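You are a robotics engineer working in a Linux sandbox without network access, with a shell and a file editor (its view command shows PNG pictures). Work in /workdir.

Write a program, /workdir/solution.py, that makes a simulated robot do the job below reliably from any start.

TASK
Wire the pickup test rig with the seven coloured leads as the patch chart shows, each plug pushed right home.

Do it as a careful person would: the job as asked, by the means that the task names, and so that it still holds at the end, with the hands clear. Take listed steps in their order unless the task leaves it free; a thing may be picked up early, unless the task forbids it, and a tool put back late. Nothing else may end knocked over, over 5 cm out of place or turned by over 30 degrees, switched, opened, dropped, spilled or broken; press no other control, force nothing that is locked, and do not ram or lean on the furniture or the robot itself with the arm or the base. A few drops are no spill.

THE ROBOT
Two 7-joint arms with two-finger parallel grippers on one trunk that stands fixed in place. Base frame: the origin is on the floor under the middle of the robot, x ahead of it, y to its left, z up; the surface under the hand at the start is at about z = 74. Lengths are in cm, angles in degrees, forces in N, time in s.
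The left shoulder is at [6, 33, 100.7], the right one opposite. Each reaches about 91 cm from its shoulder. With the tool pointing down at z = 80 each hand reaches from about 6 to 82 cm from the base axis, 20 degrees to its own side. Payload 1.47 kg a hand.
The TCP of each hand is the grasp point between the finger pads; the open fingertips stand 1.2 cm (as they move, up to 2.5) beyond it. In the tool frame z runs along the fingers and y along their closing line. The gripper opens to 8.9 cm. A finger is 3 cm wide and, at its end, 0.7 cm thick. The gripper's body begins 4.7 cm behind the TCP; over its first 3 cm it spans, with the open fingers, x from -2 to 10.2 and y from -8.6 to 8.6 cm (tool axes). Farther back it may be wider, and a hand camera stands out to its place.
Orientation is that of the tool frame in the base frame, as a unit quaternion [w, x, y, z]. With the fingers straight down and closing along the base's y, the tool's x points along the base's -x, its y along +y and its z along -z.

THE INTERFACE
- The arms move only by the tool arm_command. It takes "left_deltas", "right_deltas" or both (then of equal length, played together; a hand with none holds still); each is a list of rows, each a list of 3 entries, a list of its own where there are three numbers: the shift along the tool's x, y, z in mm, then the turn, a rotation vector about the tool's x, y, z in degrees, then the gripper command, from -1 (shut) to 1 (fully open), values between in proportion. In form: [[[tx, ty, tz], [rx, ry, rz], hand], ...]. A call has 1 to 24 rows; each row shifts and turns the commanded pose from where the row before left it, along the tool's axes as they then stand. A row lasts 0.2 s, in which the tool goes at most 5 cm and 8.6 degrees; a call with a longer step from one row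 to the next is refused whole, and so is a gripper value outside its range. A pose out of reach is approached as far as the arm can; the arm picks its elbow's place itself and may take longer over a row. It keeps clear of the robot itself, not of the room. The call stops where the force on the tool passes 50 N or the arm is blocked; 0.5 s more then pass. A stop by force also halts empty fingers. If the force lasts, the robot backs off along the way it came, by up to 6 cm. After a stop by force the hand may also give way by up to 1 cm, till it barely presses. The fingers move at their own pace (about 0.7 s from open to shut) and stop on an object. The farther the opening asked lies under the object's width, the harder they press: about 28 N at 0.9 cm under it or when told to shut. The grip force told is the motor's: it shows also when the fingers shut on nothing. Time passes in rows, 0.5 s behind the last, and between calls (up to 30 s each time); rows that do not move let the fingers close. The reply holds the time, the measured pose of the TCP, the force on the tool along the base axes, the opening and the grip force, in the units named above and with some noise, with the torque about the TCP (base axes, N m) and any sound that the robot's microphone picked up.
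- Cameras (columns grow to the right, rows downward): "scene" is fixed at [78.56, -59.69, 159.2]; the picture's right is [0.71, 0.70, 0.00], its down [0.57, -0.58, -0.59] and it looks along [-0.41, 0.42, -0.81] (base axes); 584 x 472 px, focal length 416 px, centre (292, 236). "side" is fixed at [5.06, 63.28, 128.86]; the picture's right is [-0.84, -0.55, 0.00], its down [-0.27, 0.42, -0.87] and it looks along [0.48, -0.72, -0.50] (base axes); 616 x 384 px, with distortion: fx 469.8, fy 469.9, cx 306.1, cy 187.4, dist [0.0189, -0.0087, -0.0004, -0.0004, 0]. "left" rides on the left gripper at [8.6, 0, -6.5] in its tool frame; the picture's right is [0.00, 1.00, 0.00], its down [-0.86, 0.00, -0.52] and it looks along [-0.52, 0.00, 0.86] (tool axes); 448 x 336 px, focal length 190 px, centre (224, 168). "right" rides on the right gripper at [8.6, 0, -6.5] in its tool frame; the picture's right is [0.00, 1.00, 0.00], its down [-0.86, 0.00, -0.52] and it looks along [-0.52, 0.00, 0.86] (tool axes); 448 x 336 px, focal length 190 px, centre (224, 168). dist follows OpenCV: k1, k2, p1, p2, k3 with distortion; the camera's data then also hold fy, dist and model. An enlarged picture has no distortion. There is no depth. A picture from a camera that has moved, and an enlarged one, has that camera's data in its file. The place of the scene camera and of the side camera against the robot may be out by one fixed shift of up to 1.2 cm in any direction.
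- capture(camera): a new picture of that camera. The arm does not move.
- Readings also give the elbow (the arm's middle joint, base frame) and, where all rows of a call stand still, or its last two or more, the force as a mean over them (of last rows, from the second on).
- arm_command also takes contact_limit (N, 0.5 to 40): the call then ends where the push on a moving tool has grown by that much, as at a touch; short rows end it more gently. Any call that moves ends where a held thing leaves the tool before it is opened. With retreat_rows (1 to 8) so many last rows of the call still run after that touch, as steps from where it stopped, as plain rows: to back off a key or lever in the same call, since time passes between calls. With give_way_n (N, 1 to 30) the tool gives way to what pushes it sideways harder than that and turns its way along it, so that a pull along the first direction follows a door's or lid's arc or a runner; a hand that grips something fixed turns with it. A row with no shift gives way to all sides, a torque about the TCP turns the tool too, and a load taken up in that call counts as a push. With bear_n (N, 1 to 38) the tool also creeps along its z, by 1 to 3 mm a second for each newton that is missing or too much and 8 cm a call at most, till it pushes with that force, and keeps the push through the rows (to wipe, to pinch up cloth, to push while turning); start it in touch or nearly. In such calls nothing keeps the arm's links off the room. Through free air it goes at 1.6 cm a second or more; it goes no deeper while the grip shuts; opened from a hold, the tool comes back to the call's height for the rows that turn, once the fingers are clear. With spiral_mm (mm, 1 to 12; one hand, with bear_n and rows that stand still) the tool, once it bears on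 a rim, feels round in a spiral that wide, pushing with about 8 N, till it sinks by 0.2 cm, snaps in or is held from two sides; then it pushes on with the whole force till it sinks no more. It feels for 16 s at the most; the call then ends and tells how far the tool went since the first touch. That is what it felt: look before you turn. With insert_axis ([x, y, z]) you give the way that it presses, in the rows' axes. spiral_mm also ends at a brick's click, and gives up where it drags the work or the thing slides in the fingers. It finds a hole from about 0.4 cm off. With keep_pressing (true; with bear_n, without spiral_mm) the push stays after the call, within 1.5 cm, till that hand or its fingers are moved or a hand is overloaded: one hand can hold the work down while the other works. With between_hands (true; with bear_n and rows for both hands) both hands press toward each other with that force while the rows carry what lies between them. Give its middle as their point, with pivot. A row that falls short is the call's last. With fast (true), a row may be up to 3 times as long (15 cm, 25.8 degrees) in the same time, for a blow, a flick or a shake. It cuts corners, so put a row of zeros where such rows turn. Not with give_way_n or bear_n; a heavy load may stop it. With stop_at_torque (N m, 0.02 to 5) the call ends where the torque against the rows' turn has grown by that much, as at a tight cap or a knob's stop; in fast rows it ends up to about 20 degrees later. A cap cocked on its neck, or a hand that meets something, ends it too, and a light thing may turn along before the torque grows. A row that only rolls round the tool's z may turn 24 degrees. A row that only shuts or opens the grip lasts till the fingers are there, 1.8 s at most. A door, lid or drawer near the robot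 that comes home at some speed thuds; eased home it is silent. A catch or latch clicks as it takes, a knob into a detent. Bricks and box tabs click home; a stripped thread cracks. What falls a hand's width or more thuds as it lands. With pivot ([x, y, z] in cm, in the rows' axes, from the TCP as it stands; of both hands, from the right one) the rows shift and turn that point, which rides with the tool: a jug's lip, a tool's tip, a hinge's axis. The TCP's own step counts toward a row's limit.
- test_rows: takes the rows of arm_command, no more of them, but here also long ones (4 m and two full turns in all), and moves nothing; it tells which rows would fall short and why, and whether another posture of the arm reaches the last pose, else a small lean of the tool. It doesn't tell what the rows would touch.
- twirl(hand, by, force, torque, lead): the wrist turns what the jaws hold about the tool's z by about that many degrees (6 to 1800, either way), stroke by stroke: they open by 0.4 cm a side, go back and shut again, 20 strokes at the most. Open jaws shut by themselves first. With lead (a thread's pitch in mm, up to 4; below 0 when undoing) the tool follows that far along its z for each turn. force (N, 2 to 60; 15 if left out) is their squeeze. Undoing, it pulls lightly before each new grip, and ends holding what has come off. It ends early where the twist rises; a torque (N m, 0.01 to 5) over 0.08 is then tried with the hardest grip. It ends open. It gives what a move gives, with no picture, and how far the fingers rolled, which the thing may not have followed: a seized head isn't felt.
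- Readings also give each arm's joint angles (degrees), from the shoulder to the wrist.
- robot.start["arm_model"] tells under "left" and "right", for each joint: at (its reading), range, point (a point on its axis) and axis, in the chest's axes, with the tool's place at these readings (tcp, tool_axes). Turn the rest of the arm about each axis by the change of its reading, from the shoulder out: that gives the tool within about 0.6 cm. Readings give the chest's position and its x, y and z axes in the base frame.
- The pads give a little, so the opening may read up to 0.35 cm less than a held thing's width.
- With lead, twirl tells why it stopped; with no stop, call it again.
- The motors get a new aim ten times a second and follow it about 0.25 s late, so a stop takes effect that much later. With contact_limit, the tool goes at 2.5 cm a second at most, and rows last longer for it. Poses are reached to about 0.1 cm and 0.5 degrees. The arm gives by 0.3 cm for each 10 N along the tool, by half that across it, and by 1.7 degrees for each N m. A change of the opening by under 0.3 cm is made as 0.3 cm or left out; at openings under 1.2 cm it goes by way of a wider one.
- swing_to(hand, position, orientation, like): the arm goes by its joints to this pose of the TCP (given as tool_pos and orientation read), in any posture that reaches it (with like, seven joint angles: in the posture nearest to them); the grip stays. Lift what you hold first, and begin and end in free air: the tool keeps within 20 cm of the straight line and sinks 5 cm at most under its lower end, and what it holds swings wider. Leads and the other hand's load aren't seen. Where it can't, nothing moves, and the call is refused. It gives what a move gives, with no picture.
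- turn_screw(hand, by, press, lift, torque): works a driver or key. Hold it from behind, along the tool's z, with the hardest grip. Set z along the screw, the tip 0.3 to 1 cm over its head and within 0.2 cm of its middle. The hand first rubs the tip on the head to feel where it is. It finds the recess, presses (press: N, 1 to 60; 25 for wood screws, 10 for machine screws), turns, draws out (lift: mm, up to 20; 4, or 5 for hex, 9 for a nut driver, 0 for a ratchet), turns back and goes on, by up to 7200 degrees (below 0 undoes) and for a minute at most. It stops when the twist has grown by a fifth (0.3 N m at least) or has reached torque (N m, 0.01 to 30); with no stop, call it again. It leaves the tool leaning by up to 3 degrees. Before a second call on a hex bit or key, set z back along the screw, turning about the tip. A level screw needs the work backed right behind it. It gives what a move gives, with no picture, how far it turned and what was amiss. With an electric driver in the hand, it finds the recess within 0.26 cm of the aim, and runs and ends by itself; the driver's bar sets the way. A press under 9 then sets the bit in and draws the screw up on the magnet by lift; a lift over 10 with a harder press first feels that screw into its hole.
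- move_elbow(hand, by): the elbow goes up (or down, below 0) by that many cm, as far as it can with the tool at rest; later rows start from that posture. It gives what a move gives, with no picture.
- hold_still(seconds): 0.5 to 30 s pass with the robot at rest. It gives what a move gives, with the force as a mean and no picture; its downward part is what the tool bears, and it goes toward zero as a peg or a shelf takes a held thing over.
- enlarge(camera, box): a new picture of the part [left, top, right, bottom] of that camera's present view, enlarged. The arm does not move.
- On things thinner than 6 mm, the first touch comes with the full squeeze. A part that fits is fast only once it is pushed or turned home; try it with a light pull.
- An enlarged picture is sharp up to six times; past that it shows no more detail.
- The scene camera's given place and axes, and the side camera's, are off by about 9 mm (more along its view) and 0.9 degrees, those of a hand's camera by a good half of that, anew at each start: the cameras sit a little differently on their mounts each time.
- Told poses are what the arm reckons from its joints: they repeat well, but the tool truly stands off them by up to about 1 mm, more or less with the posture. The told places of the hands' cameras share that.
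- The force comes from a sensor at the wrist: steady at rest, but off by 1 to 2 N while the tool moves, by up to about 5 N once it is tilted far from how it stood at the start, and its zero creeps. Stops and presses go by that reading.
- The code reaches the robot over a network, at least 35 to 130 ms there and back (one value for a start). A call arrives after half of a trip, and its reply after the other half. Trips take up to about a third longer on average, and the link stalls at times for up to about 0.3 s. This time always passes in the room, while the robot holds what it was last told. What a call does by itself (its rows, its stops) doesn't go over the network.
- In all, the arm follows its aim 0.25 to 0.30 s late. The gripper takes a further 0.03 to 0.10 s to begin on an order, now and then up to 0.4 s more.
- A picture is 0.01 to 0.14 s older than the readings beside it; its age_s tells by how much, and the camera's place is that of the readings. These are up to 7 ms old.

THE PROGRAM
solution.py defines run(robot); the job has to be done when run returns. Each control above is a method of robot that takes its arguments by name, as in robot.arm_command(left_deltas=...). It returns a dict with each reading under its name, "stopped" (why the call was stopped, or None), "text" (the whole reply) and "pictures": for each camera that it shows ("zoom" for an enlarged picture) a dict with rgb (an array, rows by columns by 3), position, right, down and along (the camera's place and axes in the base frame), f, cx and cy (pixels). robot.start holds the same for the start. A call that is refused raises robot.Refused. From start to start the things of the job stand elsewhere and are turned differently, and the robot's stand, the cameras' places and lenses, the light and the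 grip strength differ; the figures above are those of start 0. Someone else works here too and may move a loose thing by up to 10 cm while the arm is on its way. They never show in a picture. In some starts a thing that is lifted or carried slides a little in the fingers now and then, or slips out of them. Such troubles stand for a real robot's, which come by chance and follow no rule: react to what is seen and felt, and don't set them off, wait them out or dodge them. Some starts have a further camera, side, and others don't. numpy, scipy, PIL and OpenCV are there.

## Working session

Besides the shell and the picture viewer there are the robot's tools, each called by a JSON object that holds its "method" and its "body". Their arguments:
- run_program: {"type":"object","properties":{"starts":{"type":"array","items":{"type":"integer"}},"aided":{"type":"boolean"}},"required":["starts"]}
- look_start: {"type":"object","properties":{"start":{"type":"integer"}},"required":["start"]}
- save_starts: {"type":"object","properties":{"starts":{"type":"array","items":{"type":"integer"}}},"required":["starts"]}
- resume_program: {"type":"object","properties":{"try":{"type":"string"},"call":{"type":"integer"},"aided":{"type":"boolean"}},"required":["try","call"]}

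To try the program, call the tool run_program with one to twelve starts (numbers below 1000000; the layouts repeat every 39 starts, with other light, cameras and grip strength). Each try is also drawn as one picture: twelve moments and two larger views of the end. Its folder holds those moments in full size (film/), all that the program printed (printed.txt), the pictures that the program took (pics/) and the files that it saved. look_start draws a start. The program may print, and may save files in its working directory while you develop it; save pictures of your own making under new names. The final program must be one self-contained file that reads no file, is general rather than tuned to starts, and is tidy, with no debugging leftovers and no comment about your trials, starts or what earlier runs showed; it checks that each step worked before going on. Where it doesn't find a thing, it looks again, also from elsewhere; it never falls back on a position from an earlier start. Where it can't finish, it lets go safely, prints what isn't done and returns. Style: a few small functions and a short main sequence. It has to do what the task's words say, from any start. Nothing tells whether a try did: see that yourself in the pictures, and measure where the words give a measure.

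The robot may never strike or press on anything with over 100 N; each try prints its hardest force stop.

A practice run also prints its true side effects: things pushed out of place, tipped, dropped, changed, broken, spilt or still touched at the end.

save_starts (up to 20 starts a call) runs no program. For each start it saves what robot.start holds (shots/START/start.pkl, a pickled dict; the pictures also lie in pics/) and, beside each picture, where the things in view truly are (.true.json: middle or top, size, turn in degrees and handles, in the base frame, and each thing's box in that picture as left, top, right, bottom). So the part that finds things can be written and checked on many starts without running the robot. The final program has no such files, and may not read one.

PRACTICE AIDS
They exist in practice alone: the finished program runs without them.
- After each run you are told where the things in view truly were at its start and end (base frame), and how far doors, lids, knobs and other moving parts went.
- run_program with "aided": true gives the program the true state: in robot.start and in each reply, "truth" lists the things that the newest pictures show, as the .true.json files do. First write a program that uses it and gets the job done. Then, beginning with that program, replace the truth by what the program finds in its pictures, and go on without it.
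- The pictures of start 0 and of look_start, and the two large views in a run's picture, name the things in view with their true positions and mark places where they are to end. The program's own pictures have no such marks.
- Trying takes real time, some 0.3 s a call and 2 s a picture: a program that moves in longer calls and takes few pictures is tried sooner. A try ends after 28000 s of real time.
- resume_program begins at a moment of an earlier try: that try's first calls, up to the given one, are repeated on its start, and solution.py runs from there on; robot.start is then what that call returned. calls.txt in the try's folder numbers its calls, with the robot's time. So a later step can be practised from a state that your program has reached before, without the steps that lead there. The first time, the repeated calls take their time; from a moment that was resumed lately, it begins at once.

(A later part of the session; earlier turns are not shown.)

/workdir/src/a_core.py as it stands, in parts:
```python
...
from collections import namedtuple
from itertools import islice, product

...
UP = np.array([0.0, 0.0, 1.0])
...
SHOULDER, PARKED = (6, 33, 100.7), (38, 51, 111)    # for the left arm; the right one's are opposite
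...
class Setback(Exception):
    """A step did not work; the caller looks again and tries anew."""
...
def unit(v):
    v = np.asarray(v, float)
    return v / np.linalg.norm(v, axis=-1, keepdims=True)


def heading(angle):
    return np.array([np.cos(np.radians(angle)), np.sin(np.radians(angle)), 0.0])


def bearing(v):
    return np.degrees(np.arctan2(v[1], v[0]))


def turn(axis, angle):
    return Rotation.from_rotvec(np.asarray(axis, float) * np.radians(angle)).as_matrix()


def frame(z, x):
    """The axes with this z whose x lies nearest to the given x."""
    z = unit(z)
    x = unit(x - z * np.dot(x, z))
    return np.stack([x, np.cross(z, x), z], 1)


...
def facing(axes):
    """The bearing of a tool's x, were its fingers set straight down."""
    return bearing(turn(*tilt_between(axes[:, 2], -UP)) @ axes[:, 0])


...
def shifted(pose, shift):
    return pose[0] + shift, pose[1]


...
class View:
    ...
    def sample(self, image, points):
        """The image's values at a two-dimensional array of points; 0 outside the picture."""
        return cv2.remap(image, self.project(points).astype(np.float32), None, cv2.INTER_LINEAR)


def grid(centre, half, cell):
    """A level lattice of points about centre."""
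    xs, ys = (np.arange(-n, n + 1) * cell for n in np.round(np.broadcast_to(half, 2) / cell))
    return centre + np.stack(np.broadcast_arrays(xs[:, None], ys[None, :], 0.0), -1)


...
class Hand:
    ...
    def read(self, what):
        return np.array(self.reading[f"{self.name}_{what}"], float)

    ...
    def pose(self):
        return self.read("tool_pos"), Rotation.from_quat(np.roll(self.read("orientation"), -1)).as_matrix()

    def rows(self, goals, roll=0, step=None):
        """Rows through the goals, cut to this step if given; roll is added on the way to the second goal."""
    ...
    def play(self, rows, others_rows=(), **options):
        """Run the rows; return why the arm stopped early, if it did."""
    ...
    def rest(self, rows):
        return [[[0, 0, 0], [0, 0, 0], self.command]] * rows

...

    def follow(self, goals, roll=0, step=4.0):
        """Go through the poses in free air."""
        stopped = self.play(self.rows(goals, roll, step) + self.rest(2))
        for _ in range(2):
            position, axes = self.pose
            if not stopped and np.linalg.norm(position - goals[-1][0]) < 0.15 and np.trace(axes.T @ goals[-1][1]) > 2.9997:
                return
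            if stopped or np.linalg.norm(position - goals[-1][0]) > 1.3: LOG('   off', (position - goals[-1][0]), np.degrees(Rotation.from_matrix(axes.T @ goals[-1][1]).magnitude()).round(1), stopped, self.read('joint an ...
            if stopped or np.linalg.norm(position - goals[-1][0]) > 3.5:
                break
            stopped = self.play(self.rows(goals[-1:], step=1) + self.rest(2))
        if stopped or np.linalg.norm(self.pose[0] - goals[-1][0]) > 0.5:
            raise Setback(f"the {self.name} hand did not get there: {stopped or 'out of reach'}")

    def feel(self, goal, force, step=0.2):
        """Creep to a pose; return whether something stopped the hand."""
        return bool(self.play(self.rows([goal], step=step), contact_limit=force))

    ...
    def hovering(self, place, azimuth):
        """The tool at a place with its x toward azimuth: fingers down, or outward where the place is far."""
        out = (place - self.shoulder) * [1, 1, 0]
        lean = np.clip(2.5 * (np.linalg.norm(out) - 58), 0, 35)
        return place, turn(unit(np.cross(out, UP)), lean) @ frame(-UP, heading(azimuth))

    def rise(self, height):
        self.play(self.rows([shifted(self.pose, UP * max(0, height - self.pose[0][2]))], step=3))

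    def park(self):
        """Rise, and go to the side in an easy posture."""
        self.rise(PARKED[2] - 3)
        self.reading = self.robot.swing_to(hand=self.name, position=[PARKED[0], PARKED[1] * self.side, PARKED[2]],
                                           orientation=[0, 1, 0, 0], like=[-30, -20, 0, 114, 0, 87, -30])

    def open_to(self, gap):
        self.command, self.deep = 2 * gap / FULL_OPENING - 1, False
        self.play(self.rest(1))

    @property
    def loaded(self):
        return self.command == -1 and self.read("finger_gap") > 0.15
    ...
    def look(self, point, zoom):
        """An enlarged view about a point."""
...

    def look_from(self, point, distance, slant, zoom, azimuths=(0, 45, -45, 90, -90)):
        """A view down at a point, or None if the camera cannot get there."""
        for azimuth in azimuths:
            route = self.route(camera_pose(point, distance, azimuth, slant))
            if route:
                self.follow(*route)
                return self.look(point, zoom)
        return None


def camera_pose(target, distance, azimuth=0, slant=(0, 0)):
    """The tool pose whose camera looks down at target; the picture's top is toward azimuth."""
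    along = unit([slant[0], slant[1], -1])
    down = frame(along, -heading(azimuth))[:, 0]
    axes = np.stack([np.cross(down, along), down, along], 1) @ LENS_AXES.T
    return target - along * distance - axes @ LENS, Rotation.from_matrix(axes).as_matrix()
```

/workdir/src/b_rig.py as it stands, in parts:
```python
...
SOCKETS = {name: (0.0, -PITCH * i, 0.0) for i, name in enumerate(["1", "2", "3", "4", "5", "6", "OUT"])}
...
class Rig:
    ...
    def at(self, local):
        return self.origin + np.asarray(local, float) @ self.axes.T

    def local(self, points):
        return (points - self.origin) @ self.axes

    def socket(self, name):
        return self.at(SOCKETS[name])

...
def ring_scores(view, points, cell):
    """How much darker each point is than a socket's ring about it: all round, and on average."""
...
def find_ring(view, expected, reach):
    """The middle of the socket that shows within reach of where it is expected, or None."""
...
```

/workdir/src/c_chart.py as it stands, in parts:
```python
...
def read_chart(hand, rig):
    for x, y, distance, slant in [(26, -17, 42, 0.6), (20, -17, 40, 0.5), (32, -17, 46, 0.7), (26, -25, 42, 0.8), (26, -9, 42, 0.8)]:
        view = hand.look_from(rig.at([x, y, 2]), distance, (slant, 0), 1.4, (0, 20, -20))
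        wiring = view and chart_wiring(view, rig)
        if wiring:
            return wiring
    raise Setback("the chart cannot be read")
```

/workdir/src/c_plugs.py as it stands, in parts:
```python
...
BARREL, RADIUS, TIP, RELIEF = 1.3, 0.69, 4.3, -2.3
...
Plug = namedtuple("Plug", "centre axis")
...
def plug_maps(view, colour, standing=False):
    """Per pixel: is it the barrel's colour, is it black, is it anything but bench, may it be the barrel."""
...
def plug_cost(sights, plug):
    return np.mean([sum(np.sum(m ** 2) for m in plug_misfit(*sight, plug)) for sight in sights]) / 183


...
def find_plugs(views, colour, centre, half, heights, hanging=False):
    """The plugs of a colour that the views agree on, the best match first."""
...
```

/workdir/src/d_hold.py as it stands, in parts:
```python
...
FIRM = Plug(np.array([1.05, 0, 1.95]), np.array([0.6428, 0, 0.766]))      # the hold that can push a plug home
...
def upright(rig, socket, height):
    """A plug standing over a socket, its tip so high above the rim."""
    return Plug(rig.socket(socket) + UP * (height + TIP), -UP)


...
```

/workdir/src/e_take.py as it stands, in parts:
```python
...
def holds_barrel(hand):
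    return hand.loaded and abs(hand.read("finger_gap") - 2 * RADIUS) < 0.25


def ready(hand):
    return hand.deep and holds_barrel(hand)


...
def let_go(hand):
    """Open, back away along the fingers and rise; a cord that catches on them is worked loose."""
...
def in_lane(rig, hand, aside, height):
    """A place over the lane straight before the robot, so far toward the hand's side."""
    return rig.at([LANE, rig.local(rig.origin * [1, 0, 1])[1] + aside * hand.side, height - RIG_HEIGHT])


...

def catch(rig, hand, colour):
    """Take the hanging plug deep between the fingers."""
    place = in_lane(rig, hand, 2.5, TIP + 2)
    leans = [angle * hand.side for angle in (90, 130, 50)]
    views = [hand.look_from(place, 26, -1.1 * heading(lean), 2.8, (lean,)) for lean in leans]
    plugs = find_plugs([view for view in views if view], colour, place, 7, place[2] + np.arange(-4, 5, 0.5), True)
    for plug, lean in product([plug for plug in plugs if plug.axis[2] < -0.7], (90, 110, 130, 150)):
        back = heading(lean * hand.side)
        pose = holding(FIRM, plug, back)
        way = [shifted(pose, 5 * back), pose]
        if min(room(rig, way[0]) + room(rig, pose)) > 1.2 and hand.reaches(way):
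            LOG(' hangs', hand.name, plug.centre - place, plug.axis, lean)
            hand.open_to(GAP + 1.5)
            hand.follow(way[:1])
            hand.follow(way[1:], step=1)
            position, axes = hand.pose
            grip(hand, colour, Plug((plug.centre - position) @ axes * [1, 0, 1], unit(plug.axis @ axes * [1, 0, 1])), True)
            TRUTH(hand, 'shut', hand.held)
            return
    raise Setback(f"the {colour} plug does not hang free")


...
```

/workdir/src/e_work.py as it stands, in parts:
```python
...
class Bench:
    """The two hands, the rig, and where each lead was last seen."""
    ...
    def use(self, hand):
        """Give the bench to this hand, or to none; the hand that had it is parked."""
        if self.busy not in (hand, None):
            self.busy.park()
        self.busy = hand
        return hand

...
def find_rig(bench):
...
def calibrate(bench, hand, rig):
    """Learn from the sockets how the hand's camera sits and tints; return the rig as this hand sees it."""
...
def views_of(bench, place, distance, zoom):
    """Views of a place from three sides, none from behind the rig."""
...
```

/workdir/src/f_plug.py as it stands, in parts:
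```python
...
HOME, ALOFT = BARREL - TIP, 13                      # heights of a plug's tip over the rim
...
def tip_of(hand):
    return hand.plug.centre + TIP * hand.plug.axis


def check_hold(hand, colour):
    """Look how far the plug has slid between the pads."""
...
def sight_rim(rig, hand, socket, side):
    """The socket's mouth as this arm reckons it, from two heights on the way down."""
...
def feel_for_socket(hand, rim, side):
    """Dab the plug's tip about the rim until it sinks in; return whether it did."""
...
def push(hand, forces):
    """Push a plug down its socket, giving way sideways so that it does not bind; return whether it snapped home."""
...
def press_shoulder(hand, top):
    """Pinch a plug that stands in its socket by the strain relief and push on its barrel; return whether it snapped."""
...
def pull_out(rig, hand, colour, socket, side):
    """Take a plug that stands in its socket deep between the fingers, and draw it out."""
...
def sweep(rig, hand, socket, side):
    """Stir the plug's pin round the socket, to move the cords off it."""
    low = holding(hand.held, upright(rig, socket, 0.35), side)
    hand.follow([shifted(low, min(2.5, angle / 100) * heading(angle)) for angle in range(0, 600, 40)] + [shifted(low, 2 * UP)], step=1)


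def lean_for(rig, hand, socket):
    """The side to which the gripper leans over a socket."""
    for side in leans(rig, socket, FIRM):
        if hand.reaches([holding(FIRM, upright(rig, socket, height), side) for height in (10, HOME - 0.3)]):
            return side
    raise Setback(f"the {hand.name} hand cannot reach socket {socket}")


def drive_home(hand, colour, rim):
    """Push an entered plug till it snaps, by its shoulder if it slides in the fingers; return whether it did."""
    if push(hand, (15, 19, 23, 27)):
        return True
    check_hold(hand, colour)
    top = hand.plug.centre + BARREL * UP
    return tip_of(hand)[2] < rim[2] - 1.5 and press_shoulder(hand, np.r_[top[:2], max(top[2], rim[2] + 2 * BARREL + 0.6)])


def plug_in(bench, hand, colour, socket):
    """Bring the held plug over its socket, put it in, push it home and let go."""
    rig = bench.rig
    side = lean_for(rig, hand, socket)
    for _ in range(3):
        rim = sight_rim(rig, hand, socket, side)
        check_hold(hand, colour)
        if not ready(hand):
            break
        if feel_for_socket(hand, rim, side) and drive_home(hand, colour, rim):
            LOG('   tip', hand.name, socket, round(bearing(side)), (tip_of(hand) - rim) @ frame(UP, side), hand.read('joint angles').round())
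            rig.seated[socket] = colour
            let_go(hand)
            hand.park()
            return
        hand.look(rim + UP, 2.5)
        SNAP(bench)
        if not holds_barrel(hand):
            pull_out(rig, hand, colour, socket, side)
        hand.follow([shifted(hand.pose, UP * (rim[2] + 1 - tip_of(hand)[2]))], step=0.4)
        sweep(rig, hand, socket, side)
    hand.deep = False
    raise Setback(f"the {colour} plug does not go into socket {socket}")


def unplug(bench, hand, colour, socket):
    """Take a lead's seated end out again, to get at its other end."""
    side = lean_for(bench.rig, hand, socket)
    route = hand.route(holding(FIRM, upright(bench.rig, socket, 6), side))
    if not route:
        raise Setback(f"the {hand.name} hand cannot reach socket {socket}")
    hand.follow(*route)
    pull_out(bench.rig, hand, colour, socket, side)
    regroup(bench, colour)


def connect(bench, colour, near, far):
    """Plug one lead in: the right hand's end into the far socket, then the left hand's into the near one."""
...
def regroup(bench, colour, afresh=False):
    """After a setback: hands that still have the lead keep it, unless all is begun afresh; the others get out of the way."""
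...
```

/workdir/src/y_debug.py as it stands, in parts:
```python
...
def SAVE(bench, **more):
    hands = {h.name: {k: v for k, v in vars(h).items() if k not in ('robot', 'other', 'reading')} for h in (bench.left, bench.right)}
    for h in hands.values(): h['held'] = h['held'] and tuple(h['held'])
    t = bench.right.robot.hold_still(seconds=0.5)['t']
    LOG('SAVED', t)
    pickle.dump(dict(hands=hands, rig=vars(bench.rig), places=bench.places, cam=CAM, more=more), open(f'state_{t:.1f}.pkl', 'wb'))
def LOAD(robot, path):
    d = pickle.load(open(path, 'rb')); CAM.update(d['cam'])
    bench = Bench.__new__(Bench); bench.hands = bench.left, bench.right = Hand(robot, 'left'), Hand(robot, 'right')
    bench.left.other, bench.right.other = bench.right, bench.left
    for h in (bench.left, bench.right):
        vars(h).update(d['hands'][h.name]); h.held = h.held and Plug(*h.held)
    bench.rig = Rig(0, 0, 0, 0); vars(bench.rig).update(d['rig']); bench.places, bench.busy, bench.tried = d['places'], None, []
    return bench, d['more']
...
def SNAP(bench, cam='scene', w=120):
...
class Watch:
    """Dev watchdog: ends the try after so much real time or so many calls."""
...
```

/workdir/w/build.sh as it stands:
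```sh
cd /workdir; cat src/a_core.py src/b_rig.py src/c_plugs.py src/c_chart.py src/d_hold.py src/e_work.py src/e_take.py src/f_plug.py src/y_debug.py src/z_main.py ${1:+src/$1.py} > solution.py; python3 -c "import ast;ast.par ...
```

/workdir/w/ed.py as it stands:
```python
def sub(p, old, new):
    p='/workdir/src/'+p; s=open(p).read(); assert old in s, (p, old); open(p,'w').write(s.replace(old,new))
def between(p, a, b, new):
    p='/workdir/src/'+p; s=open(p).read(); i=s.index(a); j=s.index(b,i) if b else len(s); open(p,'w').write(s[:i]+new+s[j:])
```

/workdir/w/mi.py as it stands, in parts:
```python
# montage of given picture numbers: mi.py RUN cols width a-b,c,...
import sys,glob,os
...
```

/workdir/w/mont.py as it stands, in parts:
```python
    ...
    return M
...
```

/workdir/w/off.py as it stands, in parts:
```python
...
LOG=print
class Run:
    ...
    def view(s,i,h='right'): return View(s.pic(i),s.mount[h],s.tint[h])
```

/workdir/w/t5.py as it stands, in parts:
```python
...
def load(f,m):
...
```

```bash
cd /workdir; grep -A22 "== white" runs/039_start44/log.txt | grep -v found | cut -c1-200; grep -A34 "== yellow" runs/039_start50/log.txt | grep -v found | sed 's/array//g; s/  */ /g' | cut -c1-200; grep -h "   off" runs/039*/log.txt | sed 's/  */ /g' | cut -c1-200
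```

```text
== white 6 E 05:05:49
SAVED 901.4
 pick left -0.5 [14.53 18.92 -2.75] [-0.96 -0.27  0.05] [1. 0. 0.] [-0.05 -0.01 -1.  ]
   refit 0.07 [-0.29  0.14 -0.2 ] [ 0. -0. -0.]
 hangs right [ 0.71 -1.18  0.44] [ 0.07  0.11 -0.99] 90
 hangs left [-0.15 -0.34  0.56] [-0.08  0.   -1.  ] 90
   ring 1 [-0.12 -0.02 -0.  ] -0.0 [0. 0. 0.]
   refit 0.33 [-0.    0.    0.08] [ 0. -0. -0.]
   probes 1 [[-0.11,0.17,-1.03]]
   push 15 -0.97 [-1.7 -2.  13.9] 1.4 
   push 19 -0.8 [-2.1 -1.9 18.8] 1.4 
   push 23 -0.08 [-0.6 -0.7 23.1] 1.4 
   push 27 -0.36 [-1.2 -1.2 25.3] 1.4 
   refit 0.93 [0.   0.   0.02] [0. 0. 0.]
   push 16 -0.02 [-0.7 -0.2 16.9] 0.65 
   push 22 -0.17 [-0.9 -0.9 22.8] 0.65 
   push 28 -0.32 [-1.3 -0.7  2.1] 0.72 snap
   tip right E -90 [ 0.23  0.31 -0.84] [-24.  26.  53. 129.  48.  22.  70.]
   ring 1 [ 0.01  0.26 -0.  ] -0.0 [0. 0. 0.]
== yellow 5 C 05:01:08
SAVED 470.4
 pick right -0.2 [ 21.83 -47.9 -3.14] [-0.95 0.3 0. ] [1. 0. 0.] [-0. -0. -1.]
 refit 0.04 [ 0.02 -0.04 0.03] [-0. 0. -0.]
 off [-0.07 -0.04 2.68] 0.4 None [-53.8 -75.5 48.6 113.4 56.4 119.4 88. ]
 off [-0.06 -0.04 2.69] 0.4 None [-53.9 -75.5 48.6 113.4 56.4 119.4 88. ]
SETBACK the right hand did not get there: out of reach [([-28., -21., -1., 114., -0., 86., -29.]), ([-54., -76., 49., 113., 56., 119., 88.])] [(8.83), (1.41)]
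 off [0.03 0. 2.55] 0.2 None [-53.6 -75.2 48.9 113.5 56.2 118.8 88.7]
 off [ 0.03 -0.01 2.56] 0.3 None [-53.6 -75.2 48.9 113.5 56.2 118.8 88.7]
SETBACK the right hand did not get there: out of reach [([-28., -21., -1., 114., -0., 87., -29.]), ([-54., -75., 49., 114., 56., 119., 89.])] [(2.72), (1.36)]
 off [0.03 0. 2.67] 0.4 None [-53.7 -75.3 48.8 113.3 56.2 119.1 88.2]
 off [ 0.04 -0.01 2.68] 0.2 None [-53.7 -75.2 48.8 113.3 56.2 119.1 88.2]
SETBACK the right hand did not get there: out of reach [([-27., -21., -2., 114., -1., 87., -29.]), ([-54., -75., 49., 113., 56., 119., 88.])] [(2.72), (1.36)]
SETBACK the right hand did not get there: out of reach [([-27., -21., -2., 114., -1., 87., -28.]), ([-93., 76., 147., 177., -73., 60., 107.])] [(2.72), (8.88)]
 pick right 0.1 [ -9.64 -18.37 -3.14] [-0.42 -0.91 -0. ] [ 0.94 0. -0.34] [ 0.14 0.31 -0.94]
 refit 0.13 [ 0. -0.04 -0.42] [ 0. -0. -0.]
 hangs left [ 0.24 0.72 -0.04] [ 0.04 0.01 -1. ] 90
 hangs right [-0.46 0.74 0.94] [-0.06 -0.07 -1. ] 90
 ring 2 [-0.08 -0.03 0. ] 0.06 [ 0.04 0.05 -0. ]
 refit 0.1 [-0. 0. 0.15] [ 0. -0. 0.]
 probes 1 [[-0.3,0.07,-1.06]]
 push 15 -0.91 [ 0.6 -1.1 12.6] 1.36 
 push 19 -1.14 [-0.7 -1.5 19.9] 1.36 snap
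 tip right C -90 [-0.21 0.08 -3.11] [ -8. 34. 53. 126. 44. 9. 82.]
 ring 1 [0.11 0.03 0. ] -0.0 [0. 0. 0.]
 off [-0.07 -0.04 2.68] 0.4 None [-53.8 -75.5 48.6 113.4 56.4 119.4 88. ]
 off [-0.06 -0.04 2.69] 0.4 None [-53.9 -75.5 48.6 113.4 56.4 119.4 88. ]
 off [0.03 0. 2.55] 0.2 None [-53.6 -75.2 48.9 113.5 56.2 118.8 88.7]
 off [ 0.03 -0.01 2.56] 0.3 None [-53.6 -75.2 48.9 113.5 56.2 118.8 88.7]
 off [0.03 0. 2.67] 0.4 None [-53.7 -75.3 48.8 113.3 56.2 119.1 88.2]
 off [ 0.04 -0.01 2.68] 0.2 None [-53.7 -75.2 48.8 113.3 56.2 119.1 88.2]
```

```bash
cd /workdir; cat > w/fk.py <<'EOF'
import pickle,glob,numpy as np
from scipy.spatial.transform import Rotation as Ro
np.set_printoptions(precision=1,suppress=True,linewidth=200)
D=pickle.load(open(sorted(glob.glob('/workdir/shots/*/start.pkl'))[0],'rb'))['arm_model']
def fk(h,q):
    m=D[h];R=np.eye(3);t=np.zeros(3);pts=[]
    for a,p,ax,qq in zip(m['at'],m['point'],m['axis'],q):
        p=np.array(p);pts.append(R@p+t)
        r=Ro.from_rotvec(np.array(ax)/np.linalg.norm(ax)*np.radians(qq-a)).as_matrix()
        t=R@(p-r@p)+t;R=R@r
    o=np.array([0,0,100.7])
    return pts[3]+o,pts[4]+o,R@np.array(m['tcp'])+t+o,R@np.array(m['tool_axes']).T
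if __name__=='__main__':
    for q in ([-54,-75,49,113,56,119,88],[-62,-34,80,100,33,87,104],[-34,-39,60,114,33,88,109],[-6,-21,44,111,14,84,125],[-93,76,147,177,-73,60,107],[-96,-47,127,106,96,58,68],[-14,34,50,124,36,17,84],[-30,-20,0,114,0,87,-30]):
        e,w,t,R=fk('right',q);print(q,e,w,t,R[:,2])
    for q in ([-70,-15,100,149,111,33,53],[-56,-61,101,136,123,53,88],[-31,-4,45,155,96,30,46]):
        e,w,t,R=fk('left',q);print(q,e,w,t,R[:,2])
EOF
python3 w/fk.py; grep -h "tip " runs/039*/log.txt | sed 's/  */ /g' > w/tips.txt; python3 - <<'EOF'
import re,sys
sys.path.insert(0,'/workdir/w')
from fk import *
E={'left':[],'right':[]}
for l in open('/workdir/w/tips.txt'):
    h=l.split()[1];q=[float(x) for x in re.findall(r'-?\d+\.',l.split('[')[-1])]
    E[h].append(np.r_[fk(h,q)[0],q])
for h in E:
    a=np.array(E[h]);print(h,'\n',np.percentile(a,[0,10,50,90,100],axis=0))
EOF
```

```text
[-54, -75, 49, 113, 56, 119, 88] [ -6.9  -8.5 111.6] [ 21.2  -2.8 131.9] [ 28.7  -3.1 107.2] [-0. -0. -1.]
[-62, -34, 80, 100, 33, 87, 104] [  3.2 -16.8 125.5] [ 35.7  -4.2 130.3] [ 43.2  -2.5 105.7] [ 0. -0. -1.]
[-34, -39, 60, 114, 33, 88, 109] [ -5.  -20.1 125.1] [ 26.3  -5.2 130.6] [ 33.7  -2.8 106. ] [ 0.  0. -1.]
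[-6, -21, 44, 111, 14, 84, 125] [ -0.5 -28.6 129.4] [ 27.   -7.3 133.7] [ 33.6  -3.  109.1] [ 0. -0. -1.]
[-93, 76, 147, 177, -73, 60, 107] [  7.4 -60.5 112.1] [ 14.4 -26.1 111.7] [ 27.1 -11.2  94.8] [ 0.6  0.3 -0.7]
[-96, -47, 127, 106, 96, 58, 68] [ 12.6 -10.  118.4] [ 41.8  -0.  101.6] [48.6 13.7 80.8] [-0.   0.6 -0.8]
[-14, 34, 50, 124, 36, 17, 84] [ 25.6 -33.7 123.1] [ 41.7 -11.9 100.8] [48.9  3.2 81.1] [-0.   0.6 -0.8]
[-30, -20, 0, 114, 0, 87, -30] [  1.6 -30.5 130. ] [ 31.6 -47.8 135.4] [ 37.9 -51.4 110.6] [-0.  0. -1.]
[-70, -15, 100, 149, 111, 33, 53] [  8.   23.3 128.8] [ 31.3  17.4 103.2] [42.8  9.4 81.5] [ 0.3 -0.6 -0.8]
[-56, -61, 101, 136, 123, 53, 88] [ -4.3   8.5 114. ] [27.5  4.1 99.8] [42.2 -5.6 81. ] [ 0.3 -0.6 -0.8]
[-31, -4, 45, 155, 96, 30, 46] [  9.3  30.7 130.2] [ 31.8  26.4 103.5] [42.6 19.  81.3] [ 0.3 -0.6 -0.8]
left 
 [[ -4.3   6.7 112.5 -99.  -64.  -61.   79.    9.  -40.   11. ]
 [  4.8  12.3 117.  -70.  -33.3  23.4 109.7  17.4 -17.3  42.1]
 [ 20.   29.5 122.9 -25.5  30.5  56.  134.   86.    4.5  76. ]
 [ 26.9  37.4 130.   29.9  45.  110.6 151.3 118.9  35.6 135.6]
 [ 28.6  43.1 130.3 103.   55.  146.  165.  154.   53.  152. ]]
right 
 [[   9.9  -46.8  114.7 -106.   -55.     5.    89.     6.     6.    47. ]
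 [  17.9  -41.3  116.8  -43.6   15.4   26.7   97.7   11.    13.    59.7]
 [  25.6  -34.3  121.1  -20.    36.5   46.   112.5   30.5   30.    75. ]
 [  30.5  -25.4  125.9    6.    49.    55.3  132.    62.2   48.6  104.3]
 [  32.2   -7.6  129.1   28.    54.   128.   143.   105.    68.   120. ]]
```

```bash
cd /workdir; python3 - <<'EOF'
exec(open('/workdir/w/ed.py').read())
sub('a_core.py','from itertools import islice, product','from itertools import combinations, islice, product')
sub('e_take.py','''def catch(rig, hand, colour):
    """Take the hanging plug deep between the fingers."""
    place = in_lane(rig, hand, 2.5, TIP + 2)
    leans = [angle * hand.side for angle in (90, 130, 50)]
    views = [hand.look_from(place, 26, -1.1 * heading(lean), 2.8, (lean,)) for lean in leans]
    plugs = find_plugs([view for view in views if view], colour, place, 7, place[2] + np.arange(-4, 5, 0.5), True)
    for plug, lean in product([plug for plug in plugs if plug.axis[2] < -0.7], (90, 110, 130, 150)):
''','''def hanging_plugs(hand, colour, place):
    """The plugs that hang near a place, seen from three sides; or from two, if the third view is spoilt."""
    sides = [angle * hand.side for angle in (90, 130, 50)]
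    views = list(filter(None, (hand.look_from(place, 26, -1.1 * heading(side), 2.8, (side,)) for side in sides)))
    for some in [*combinations(views, 3), *combinations(views, 2)]:
        plugs = find_plugs(some, colour, place, 7, place[2] + np.arange(-4, 5, 0.5), True)
        if plugs:
            return [plug for plug in plugs if plug.axis[2] < -0.7]
    return []


def catch(rig, hand, colour):
    """Take the hanging plug deep between the fingers."""
    place = in_lane(rig, hand, 2.5, TIP + 2)
    for plug, lean in product(hanging_plugs(hand, colour, place), (90, 110, 130, 150)):
''')
between('a_core.py','    def follow(self','    def feel(','''    def follow(self, goals, roll=0, step=4.0):
        """Go through the poses in free air; an arm that falls short raises its elbow and goes on."""
        stopped = self.play(self.rows(goals, roll, step) + self.rest(2))
        for again in range(3):
            short = np.linalg.norm(self.pose[0] - goals[-1][0])
            if stopped or short > 1.3: LOG('   off', (self.pose[0] - goals[-1][0]), stopped, self.read('joint angles'), self.read('elbow'))
            if stopped or short > 8 or short < 0.15 and np.trace(self.pose[1].T @ goals[-1][1]) > 2.9997:
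                break
            if again and short > 0.5:
                self.reading = self.robot.move_elbow(hand=self.name, by=12)
            stopped = self.play(self.rows(goals[-1:], step=1) + self.rest(2))
        if stopped or np.linalg.norm(self.pose[0] - goals[-1][0]) > 0.5:
            raise Setback(f"the {self.name} hand did not get there: {stopped or 'out of reach'}")

''')
between('f_plug.py','def drive_home','def plug_in','''def drive_home(hand, colour, rim):
    """Push an entered plug till it snaps, by its shoulder if it slides in the fingers; return whether it did."""
    if push(hand, (15, 19, 23, 27)):
        return True
    check_hold(hand, colour)
    LOG('   stuck', tip_of(hand)[2] - rim[2])
    at_spring = HOME + 0.65 < tip_of(hand)[2] - rim[2] < -1.5      # any deeper, and it is a cord that stops it
    return at_spring and press_shoulder(hand, hand.plug.centre + BARREL * UP)


''')
EOF
cat > w/t_insp.py <<'EOF'
exec(open('/workdir/w/off.py').read())
W={'3':'red','A':'red','1':'blue','B':'blue','5':'yellow','C':'yellow','2':'green','D':'green','6':'white','E':'white','4':'orange','F':'orange','OUT':'purple','IN':'purple'}
for d in sorted(glob.glob('/workdir/runs/039_*')):
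    R=Run(os.path.basename(d));rig=R.rig;out=[]
    for middle,ids in ((-7.5,R.ids[-6:-3]),(-27.5,R.ids[-3:])):
        hand='left' if rig.local(rig.at([3,middle,1]))[1]>3 else 'right'
        views=[R.view(i,hand) for i in ids]
        for s,c in W.items():
            if abs(SOCKETS[s][1]-middle)<10:
                home=upright(rig,s,HOME)
                a,b=(plug_cost([(v,plug_maps(v,c,st)) for v in views],home) for st in (True,False))
                out.append(f"{s}:{a:.2f}/{b:.2f}/{sum(find_ring(v,rig.socket(s),0.3) is not None for v in views)}")
    print(d[-2:],' '.join(out))
EOF
python3 w/t_insp.py
```

```text
44 3:0.65/0.65/1 A:0.42/0.62/1 1:1.53/1.56/2 B:0.72/0.74/0 C:0.31/0.31/0 2:0.56/0.60/0 D:0.43/0.91/0 4:0.41/0.41/1 5:0.54/0.54/0 6:0.23/0.45/0 E:0.22/0.47/0 F:0.46/0.45/0 OUT:0.33/0.33/0 IN:0.36/0.36/0
45 3:0.43/0.43/0 A:0.58/0.75/0 1:0.46/0.32/1 B:0.46/0.49/0 C:0.32/0.32/1 2:0.47/0.51/0 D:0.78/0.96/1 4:0.44/0.44/1 5:0.51/0.51/0 6:0.22/0.34/0 E:0.35/0.73/0 F:0.40/0.40/0 OUT:0.32/0.32/0 IN:0.34/0.34/0
48 3:0.50/0.50/1 A:0.64/0.89/1 1:0.55/0.38/0 B:0.70/0.73/0 C:0.52/0.51/0 2:0.38/0.38/0 D:1.16/1.28/1 4:0.69/0.69/1 5:0.58/0.58/2 6:0.26/0.56/0 E:0.39/0.62/0 F:0.53/0.53/0 OUT:0.42/0.42/0 IN:0.43/0.43/0
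49 3:0.49/0.49/0 A:0.46/0.66/1 1:1.57/1.57/2 B:0.69/0.65/0 C:0.38/0.38/1 2:0.33/0.39/0 D:0.65/0.89/1 4:0.39/0.39/0 5:0.55/0.54/1 6:0.25/0.32/0 E:0.26/0.65/0 F:0.78/0.78/0 OUT:0.31/0.31/0 IN:0.32/0.30/0
50 3:0.67/0.67/1 A:0.35/0.56/1 1:1.52/1.57/3 B:0.66/0.69/0 C:0.32/0.32/1 2:0.49/0.54/0 D:0.90/1.09/1 4:0.60/0.60/1 5:0.53/0.53/1 6:0.23/0.37/0 E:0.47/0.66/0 F:0.87/0.87/2 OUT:0.36/0.36/0 IN:0.40/0.39/0
51 3:0.44/0.44/0 A:0.46/0.66/1 1:0.38/0.24/1 B:0.38/0.42/0 C:0.31/0.31/1 2:0.42/0.47/0 D:0.83/1.08/1 4:0.41/0.41/1 5:0.65/0.65/1 6:0.46/0.88/3 E:0.32/1.08/3 F:0.45/0.45/0 OUT:0.28/0.28/0 IN:0.28/0.28/0
52 3:0.67/0.67/1 A:0.39/0.59/1 1:1.55/1.55/2 B:0.69/0.70/0 C:0.31/0.31/0 2:0.47/0.52/0 D:0.36/0.79/0 4:0.39/0.39/1 5:0.72/0.65/0 6:0.24/0.55/0 E:0.30/0.57/0 F:0.66/0.66/1 OUT:0.36/0.36/0 IN:0.28/0.28/0
53 3:0.81/0.81/0 A:0.61/0.86/1 1:0.63/0.49/1 B:0.52/0.55/0 C:0.35/0.35/1 2:0.26/0.26/0 D:0.82/1.00/2 4:0.40/0.40/1 5:0.50/0.50/0 6:0.22/0.53/0 E:0.29/0.65/0 F:0.63/0.63/1 OUT:0.33/0.33/0 IN:0.31/0.30/0
54 3:0.49/0.49/0 A:0.83/1.03/0 1:0.49/0.29/1 B:0.41/0.44/0 C:0.35/0.35/1 2:0.46/0.52/0 D:0.86/1.00/1 4:0.47/0.47/0 5:0.49/0.49/1 6:0.54/0.87/3 E:0.55/1.11/2 F:0.44/0.44/0 OUT:0.31/0.31/0 IN:0.30/0.30/0
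55 3:0.59/0.58/0 A:0.36/0.66/1 1:0.50/0.38/0 B:0.63/0.66/0 C:0.32/0.32/1 2:0.47/0.52/0 D:0.87/1.15/0 4:0.48/0.48/1 5:0.69/0.69/0 6:0.27/0.34/0 E:0.21/0.75/0 F:0.56/0.56/1 OUT:0.27/0.26/0 IN:0.23/0.21/0
```

```bash
cd /workdir; cat > w/t_insp.py <<'EOF'
exec(open('/workdir/w/off.py').read())
W={'3':'red','A':'red','1':'blue','B':'blue','5':'yellow','C':'yellow','2':'green','D':'green','6':'white','E':'white','4':'orange','F':'orange','OUT':'purple','IN':'purple'}
miss={'44':'1','49':'1','50':'1','52':'1','51':'6E','54':'6E'}
rows=[]
for d in sorted(glob.glob('/workdir/runs/039_*')):
    R=Run(os.path.basename(d));rig=R.rig;out=[]
    for middle,ids in ((-7.5,R.ids[-6:-3]),(-27.5,R.ids[-3:])):
        views=[R.view(i,'right') for i in ids]
        for s,c in W.items():
            if abs(SOCKETS[s][1]-middle)<10:
                home=upright(rig,s,HOME)
                rs=sorted(ring_scores(v,grid(rig.socket(s),0.96,0.04),0.04)[0][20:-20,20:-20].max() for v in views)
                pts=grid(home.centre,0.3,0.1)
                cov=sorted(v.sample(plug_maps(v,c,True)[...,0],pts).mean() for v in views)
                top=sorted(v.sample(plug_maps(v,c,True)[...,1],grid(home.centre+1.8*UP,0.15,0.1)).mean() for v in views)
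                rows.append((d[-2:],s,s in miss.get(d[-2:],''),np.array(rs),np.array(cov),np.array(top)))
print('missing');[print(*r) for r in rows if r[2]]
print('seated, worst ring');[print(*r) for r in sorted((r for r in rows if not r[2]),key=lambda r:-r[3][1])[:6]]
print('seated, worst cover');[print(*r) for r in sorted((r for r in rows if not r[2]),key=lambda r:r[4][2])[:6]]
print('seated, worst top');[print(*r) for r in sorted((r for r in rows if not r[2]),key=lambda r:r[5][2])[:4]]
EOF
python3 w/t_insp.py
```

```text
missing
44 1 True [0.2  0.61 0.71] [0.   0.01 0.03] [0.   0.   0.09]
49 1 True [0.08 0.22 0.76] [0. 0. 0.] [0.   0.03 0.09]
50 1 True [0.22 0.67 0.75] [0.   0.   0.06] [0.   0.01 0.03]
51 6 True [0.2  0.36 0.75] [0.57 0.67 0.89] [0.   0.   0.27]
51 E True [0.68 0.71 0.72] [0.1  0.1  0.63] [0. 0. 0.]
52 1 True [0.04 0.32 0.38] [0. 0. 0.] [0.   0.02 0.21]
54 6 True [0.31 0.42 0.74] [0.57 0.6  0.86] [0.02 0.03 0.16]
54 E True [0.17 0.62 0.69] [0.15 0.17 0.64] [0.   0.01 0.03]
seated, worst ring
48 3 False [0.07 0.16 0.21] [0.91 0.99 1.  ] [0.21 0.38 0.39]
44 3 False [0.12 0.14 0.34] [0.7 1.  1. ] [0.   0.2  0.24]
44 C False [0.11 0.13 0.18] [0.81 0.93 0.98] [0.09 0.37 0.67]
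54 C False [-0.04  0.13  0.39] [0.94 0.98 0.99] [0.09 0.11 0.46]
53 3 False [-0.4   0.13  0.16] [0.02 0.34 0.85] [0.64 0.7  0.81]
53 A False [-0.01  0.12  0.22] [0.02 0.82 1.  ] [0.05 0.1  0.57]
seated, worst cover
55 D False [0.01 0.02 0.03] [0.04 0.05 0.46] [0.75 0.78 0.83]
50 D False [-0.02  0.03  0.05] [0.09 0.61 0.68] [0.49 0.62 0.76]
53 6 False [-0.1  -0.09 -0.08] [0.71 0.76 0.81] [0.52 0.56 0.95]
52 6 False [-0.11 -0.11 -0.06] [0.66 0.78 0.82] [0.35 0.53 0.92]
48 D False [0.06 0.08 0.2 ] [0.04 0.21 0.83] [0.24 0.51 0.99]
48 6 False [-0.1  -0.1  -0.08] [0.79 0.82 0.84] [0.22 0.61 0.93]
seated, worst top
48 F False [0.09 0.09 0.19] [0.99 1.   1.  ] [0.   0.   0.01]
52 B False [-0.14 -0.13 -0.07] [0.34 1.   1.  ] [0.   0.04 0.08]
48 1 False [-0.27 -0.05  0.02] [0.96 1.   1.  ] [0.   0.08 0.12]
48 A False [0.05 0.11 0.3 ] [0.2  0.91 1.  ] [0.   0.1  0.17]
```

```bash
cd /workdir; cat > src/z_main.py <<'EOF'


# ---------------------------------------------------------------- the job

def survey(bench):
    """Find the rig, calibrate both hands' cameras on it, and return the chart's wiring; or None."""
    for _ in range(3):
        try:
            rig = find_rig(bench)
            calibrate(bench, bench.left, rig)
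            bench.rig = calibrate(bench, bench.right, rig)
            return read_chart(bench.right, bench.rig)
        except Setback as setback:
            print(f"Looking again: {setback}.")
            LOG('SETBACK', setback)
    return None


def unwired(rig, wiring):
    return [lead for lead in wiring if not all(socket in rig.seated for socket in lead[1:])]


def wire(bench, lead):
    """Plug a lead in, trying again after each setback; the hands end empty."""
    LOG('==', *lead, time.strftime('%H:%M:%S'))
    SAVE(bench)
    for attempt in range(7):
        try:
            if attempt:
                regroup(bench, lead[0], afresh=attempt % 3 == 0)
            if attempt < 6 and unwired(bench.rig, [lead]):
                connect(bench, *lead)
            SNAP(bench)
            return
        except Setback as setback:
            print(f"Setback: {setback}.")
            LOG('SETBACK', setback, [h.read('joint angles').round() for h in bench.hands], [h.read('finger_gap') for h in bench.hands])
            SNAP(bench)


def is_empty(rig, views, socket):
    """Whether a view shows the socket's open mouth, or none shows a barrel standing on it."""
    mouth, barrel = grid(rig.socket(socket), 0.96, 0.04), grid(upright(rig, socket, HOME).centre, 0.3, 0.1)
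    return (any(ring_scores(view, mouth, 0.04)[0][20:-20, 20:-20].max() > 0.55 for view in views)
            or all(view.sample(plug_maps(view, rig.seated[socket], True)[..., 0], barrel).mean() < 0.15 for view in views))


def inspect(bench):
    """Look at the plugged sockets again, and strike off those whose plug has come out."""
    rig = bench.rig
    for middle in (-7.5, -27.5):
        views = views_of(bench, rig.at([3, middle, 1]), 33, 2.0)
        for socket in [socket for socket in rig.seated if abs(SOCKETS[socket][1] - middle) < 10]:
            if views and is_empty(rig, views, socket):
                LOG('   EMPTY', socket)
                bench.places[rig.seated.pop(socket)] = rig.socket(socket)


def run(robot):
    robot = Watch(robot)
    bench = Bench(robot)
    wiring = survey(bench)
    if not wiring:
        print("Not done: no lead is plugged in, as the rig or its chart could not be made out.")
    else:
        LOG(bench.rig.origin, bench.right.tint, bench.left.tint)
        for _ in range(2):
            if unwired(bench.rig, wiring):
                for lead in unwired(bench.rig, wiring):
                    wire(bench, lead)
                inspect(bench)
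        for colour, near, far in unwired(bench.rig, wiring):
            print(f"Not done: the {colour} lead does not join {near} and {far}.")
        LOG('END', len(bench.rig.seated), bench.right.reading['t'])
    bench.use(None)
EOF
python3 - <<'EOF'
exec(open('/workdir/w/ed.py').read())
between('a_core.py','    def park(self','    def open_to(','''    def park(self):
        """Rise, and go to the side in an easy posture."""
        self.rise(PARKED[2] - 3)
        place = np.multiply(PARKED, [1, self.side, 1])
        try:
            self.reading = self.robot.swing_to(hand=self.name, position=place.tolist(), orientation=[0, 1, 0, 0],
                                               like=[-30, -20, 0, 114, 0, 87, -30])
        except self.robot.Refused:
            LOG('   swing refused', self.read('joint angles'))
            self.play(self.rows([self.hovering(place, facing(self.pose[1]))], step=3))

''')
between('a_core.py','    def look_from(','def camera_pose','''    def look_from(self, point, distance, slant, zoom, azimuths=(0, 45, -45, 90, -90)):
        """A view down at a point, or None if the camera cannot get there."""
        for azimuth in azimuths:
            route = self.route(camera_pose(point, distance, azimuth, slant))
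            if route:
                with suppress(Setback):
                    self.follow(*route)
                    return self.look(point, zoom)
                break
        return None


''')
sub('a_core.py','from itertools import','from contextlib import suppress\nfrom itertools import')
EOF
cat > src/z_r1.py <<'EOF'

def run(robot):
    robot = Watch(robot)
    bench, _ = LOAD(robot, '/workdir/runs/039_start44/state_901.4.pkl')
    wire(bench, ('white', '6', 'E'))
EOF
sh w/build.sh z_r1; grep -n " 901.4 s" runs/039_start44/calls.txt
```

```text
613:613 901.4 s hold_still
```

{"method": "resume_program", "body": {"try": "039_start44", "call": 613}}

```text
start 44: the program ran to its end; ended at 1111 s after 121 calls; force stops 0; side effects: none; picture: runs/044_start44/film.png
truly, at the start (base frame, cm): green patch lead middle [23.3, 34.5, 74.0]; green plug middle [30.9, 40.9, 74.7], turned -63.0 degrees; green plug middle [32.8, 37.2, 74.7], turned -63.0 degrees; red patch lead middle [26.1, 27.4, 74.3]; red plug middle [36.0, 28.5, 74.7], turned -96.0 degrees; red plug middle [35.6, 24.3, 74.7], turned -96.0 degrees; white patch lead middle [65.5, 42.4, 74.3]; white plug middle [55.6, 41.7, 74.7], turned 106.0 degrees; white plug middle [56.7, 37.7, 74.7], turned 106.0 degrees; purple patch lead middle [61.9, 32.5, 74.3]; purple plug middle [52.0, 31.8, 74.7], turned 106.0 degrees; purple plug middle [53.2, 27.7, 74.7], turned 106.0 degrees; blue patch lead middle [35.0, -30.5, 74.4]; blue plug middle [43.0, -24.2, 74.7], turned -62.0 degrees; blue plug middle [44.3, -28.0, 74.7], turned -63.0 degrees; orange patch lead middle [32.4, -36.2, 74.4]
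truly, at the end (base frame, cm): green patch lead middle [49.8, 11.4, 83.3]; green plug middle [49.2, 3.8, 78.2], turned 158.0 degrees; green plug middle [43.0, 13.7, 78.1], turned 43.0 degrees; red patch lead middle [43.5, 17.4, 80.8]; red plug middle [49.2, 18.8, 78.1], turned 170.0 degrees; red plug middle [43.0, 8.8, 78.1], turned 41.0 degrees; white patch lead middle [48.3, -6.7, 83.4]; white plug middle [49.2, -1.2, 78.1], turned -166.0 degrees; white plug middle [43.0, -6.2, 78.1], turned 17.0 degrees; purple patch lead middle [61.9, 32.5, 74.3]; purple plug middle [52.0, 31.8, 74.7], turned 106.0 degrees; purple plug middle [53.2, 27.7, 74.7], turned 106.0 degrees; blue patch lead middle [40.5, 10.3, 79.2]; blue plug middle [35.1, 13.9, 74.7], turned 116.0 degrees; blue plug middle [49.2, 13.8, 78.1], turned -163.0 degrees; orange patch lead middle [38.7, -29.7, 74.3]
```

```bash
cd /workdir; grep -v found runs/044_start44/log.txt | cut -c1-200
```

```text
== white 6 E 05:41:04
SAVED 902.4
 pick left -0.5 [14.52 18.91 -2.72] [-0.96 -0.28  0.05] [1. 0. 0.] [-0.05 -0.01 -1.  ]
   refit 0.08 [-0.08 -0.33 -0.22] [ 0. -0. -0.]
 hangs right [ 0.83 -1.07  0.32] [ 0.05  0.06 -1.  ] 90
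 hangs left [-0.1  -0.4   0.66] [-0.08 -0.03 -1.  ] 90
   ring 1 [-0.12 -0.02 -0.  ] -0.0 [0. 0. 0.]
   refit 0.48 [-0.   -0.    0.05] [0. 0. 0.]
   probes 3 [[-0.09,0.12,-0.26],[-0.37,0.19,-0.1],[0.13,0.15,-1.06]]
   push 15 -1.0 [-1.5 -0.4 13.5] 1.4 
   push 19 -1.03 [-3.  -0.9 17.9] 1.4 snap
   tip right E -90 [ 0.06  0.19 -3.08] [-22.  30.  52. 129.  46.  18.  70.]
   caught right [-1.1  2.9 -0.3] [-0.19  0.14 -5.97] stopped in row 23 (right hand)
   caught right [-1.3  3.6 -0.5] [-0.55  0.55 -5.35] stopped in row 5 (right hand):
   ring 1 [-0.    0.23  0.  ] -0.0 [0. 0. 0.]
   refit 0.33 [ 0.   -0.   -0.01] [0. 0. 0.]
   probes 2 [[0.12,-0.07,-0.25],[0.25,-0.06,-1.16]]
   push 15 -0.91 [-1.9 -0.4 14.4] 1.4 
   push 19 -1.04 [-1.1  0.  19.1] 1.4 snap
   tip left 6 120 [ 0.24 -0.06 -3.1 ] [-57. -61. 101. 135. 122.  54.  89.]
```

```bash
cd /workdir; sed -n '688,712p' runs/039_start44/calls.txt | tr '\n' ';'; python3 w/mi.py 039_start44 4 400 735-790
```

```text
688 1022.3 s arm_command;689 1022.3 s enlarge;690 1024.1 s arm_command;691 1024.2 s enlarge;692 1024.2 s enlarge;693 1026.1 s arm_command;694 1029.0 s arm_command;695 1031.6 s arm_command;696 1034.2 s arm_command;697 1036.8 s arm_command;698 1039.4 s arm_command;699 1041.5 s arm_command;700 1041.6 s enlarge;701 1042.6 s arm_command;702 1044.4 s arm_command;703 1045.4 s arm_command;704 1048.0 s arm_command;705 1050.5 s arm_command;706 1052.9 s arm_command;707 1055.1 s arm_command;708 1056.1 s arm_command;709 1057.9 s arm_command;710 1059.8 s arm_command;711 1063.0 s swing_to;712 1063.0 s test_rows;/workdir/runs/039_start44 8
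```

View /workdir/w/m.png

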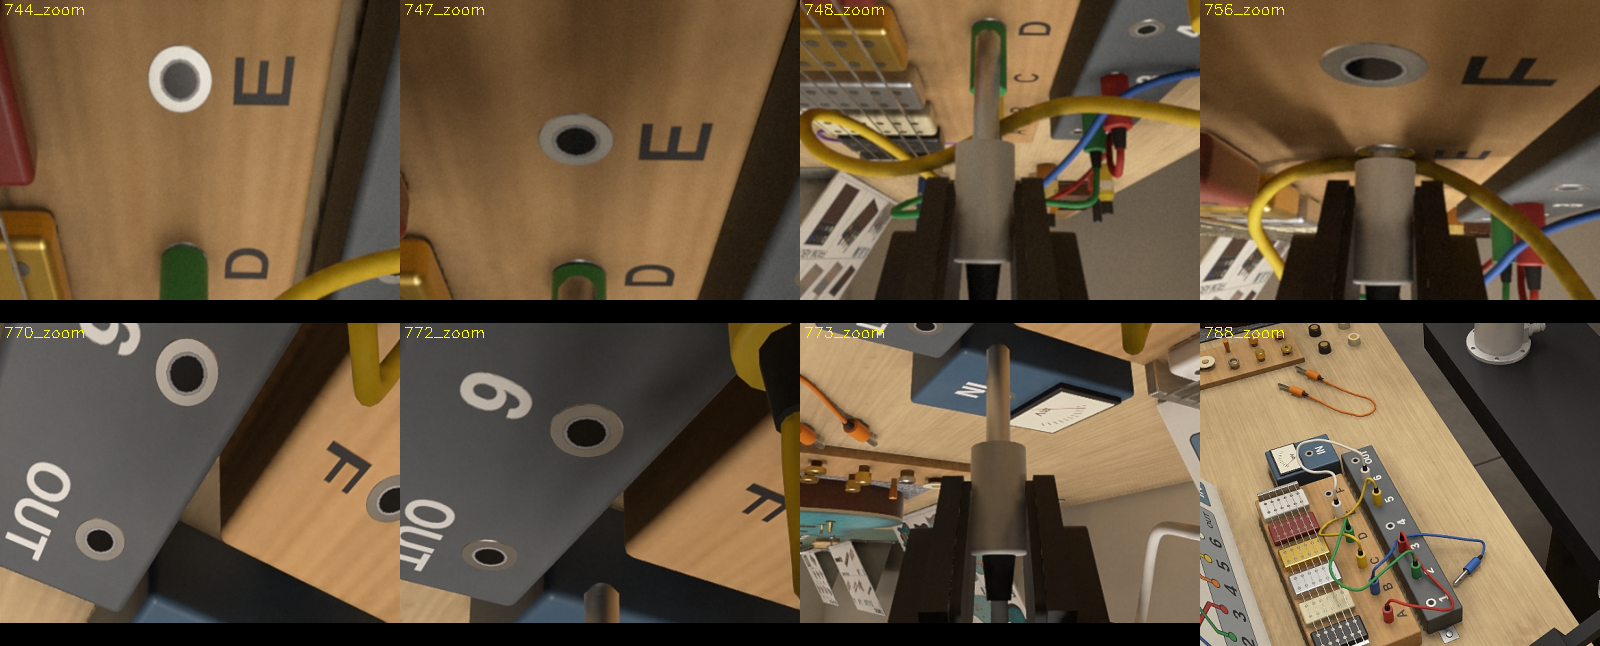

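```bash
cd /workdir; python3 - <<'EOF'
exec(open('/workdir/w/ed.py').read())
between('f_plug.py','def plug_in','def unplug','''def plug_in(bench, hand, colour, socket):
    """Bring the held plug over its socket, put it in, push it home and let go."""
    rig = bench.rig
    side = lean_for(rig, hand, socket)
    for attempt in range(4):
        if attempt % 2 == 0:
            rim = sight_rim(rig, hand, socket, side)
        check_hold(hand, colour)
        if not ready(hand):
            break
        if attempt:
            sweep(rig, hand, socket, side)
        if feel_for_socket(hand, rim, side) and drive_home(hand, colour, rim):
            LOG('   tip', hand.name, socket, round(bearing(side)), (tip_of(hand) - rim) @ frame(UP, side), hand.read('joint angles').round())
            rig.seated[socket] = colour
            let_go(hand)
            hand.park()
            return
        LOG('   retry', hand.look(rim + UP, 2.5) and '')
        SNAP(bench)
        if not holds_barrel(hand):
            pull_out(rig, hand, colour, socket, side)
        hand.follow([shifted(hand.pose, UP * (rim[2] + 1 - tip_of(hand)[2]))], step=0.4)
    hand.deep = False
    raise Setback(f"the {colour} plug does not go into socket {socket}")


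''')
sub('f_plug.py','''for angle in range(0, 600, 40)] + [shifted(low, 2 * UP)], step=1)''','''for angle in range(0, 600, 40)] + [low], step=1)''')
EOF
cat > src/z_r1.py <<'EOF'

def once(name, value):
    real = globals()[name]
    def fake(*a):
        globals()[name] = real
        return value
    globals()[name] = fake

def run(robot):
    robot = Watch(robot)
    bench, _ = LOAD(robot, '/workdir/runs/039_start44/state_901.4.pkl')
    for h in bench.hands:
        h.command, h.deep, h.held = -1, True, Plug(FIRM.centre, unit(turn([0, 1, 0], -5) @ FIRM.axis))
    bench.right.held = FIRM
    once('sight_rim', bench.rig.socket('E') + [0.02, 0.12, 0]); once('feel_for_socket', True); once('push', False); once('check_hold', None)
    plug_in(bench, bench.right, 'white', 'E')
    SNAP(bench)
EOF
sh w/build.sh z_r1
```

```text
(no output)
```

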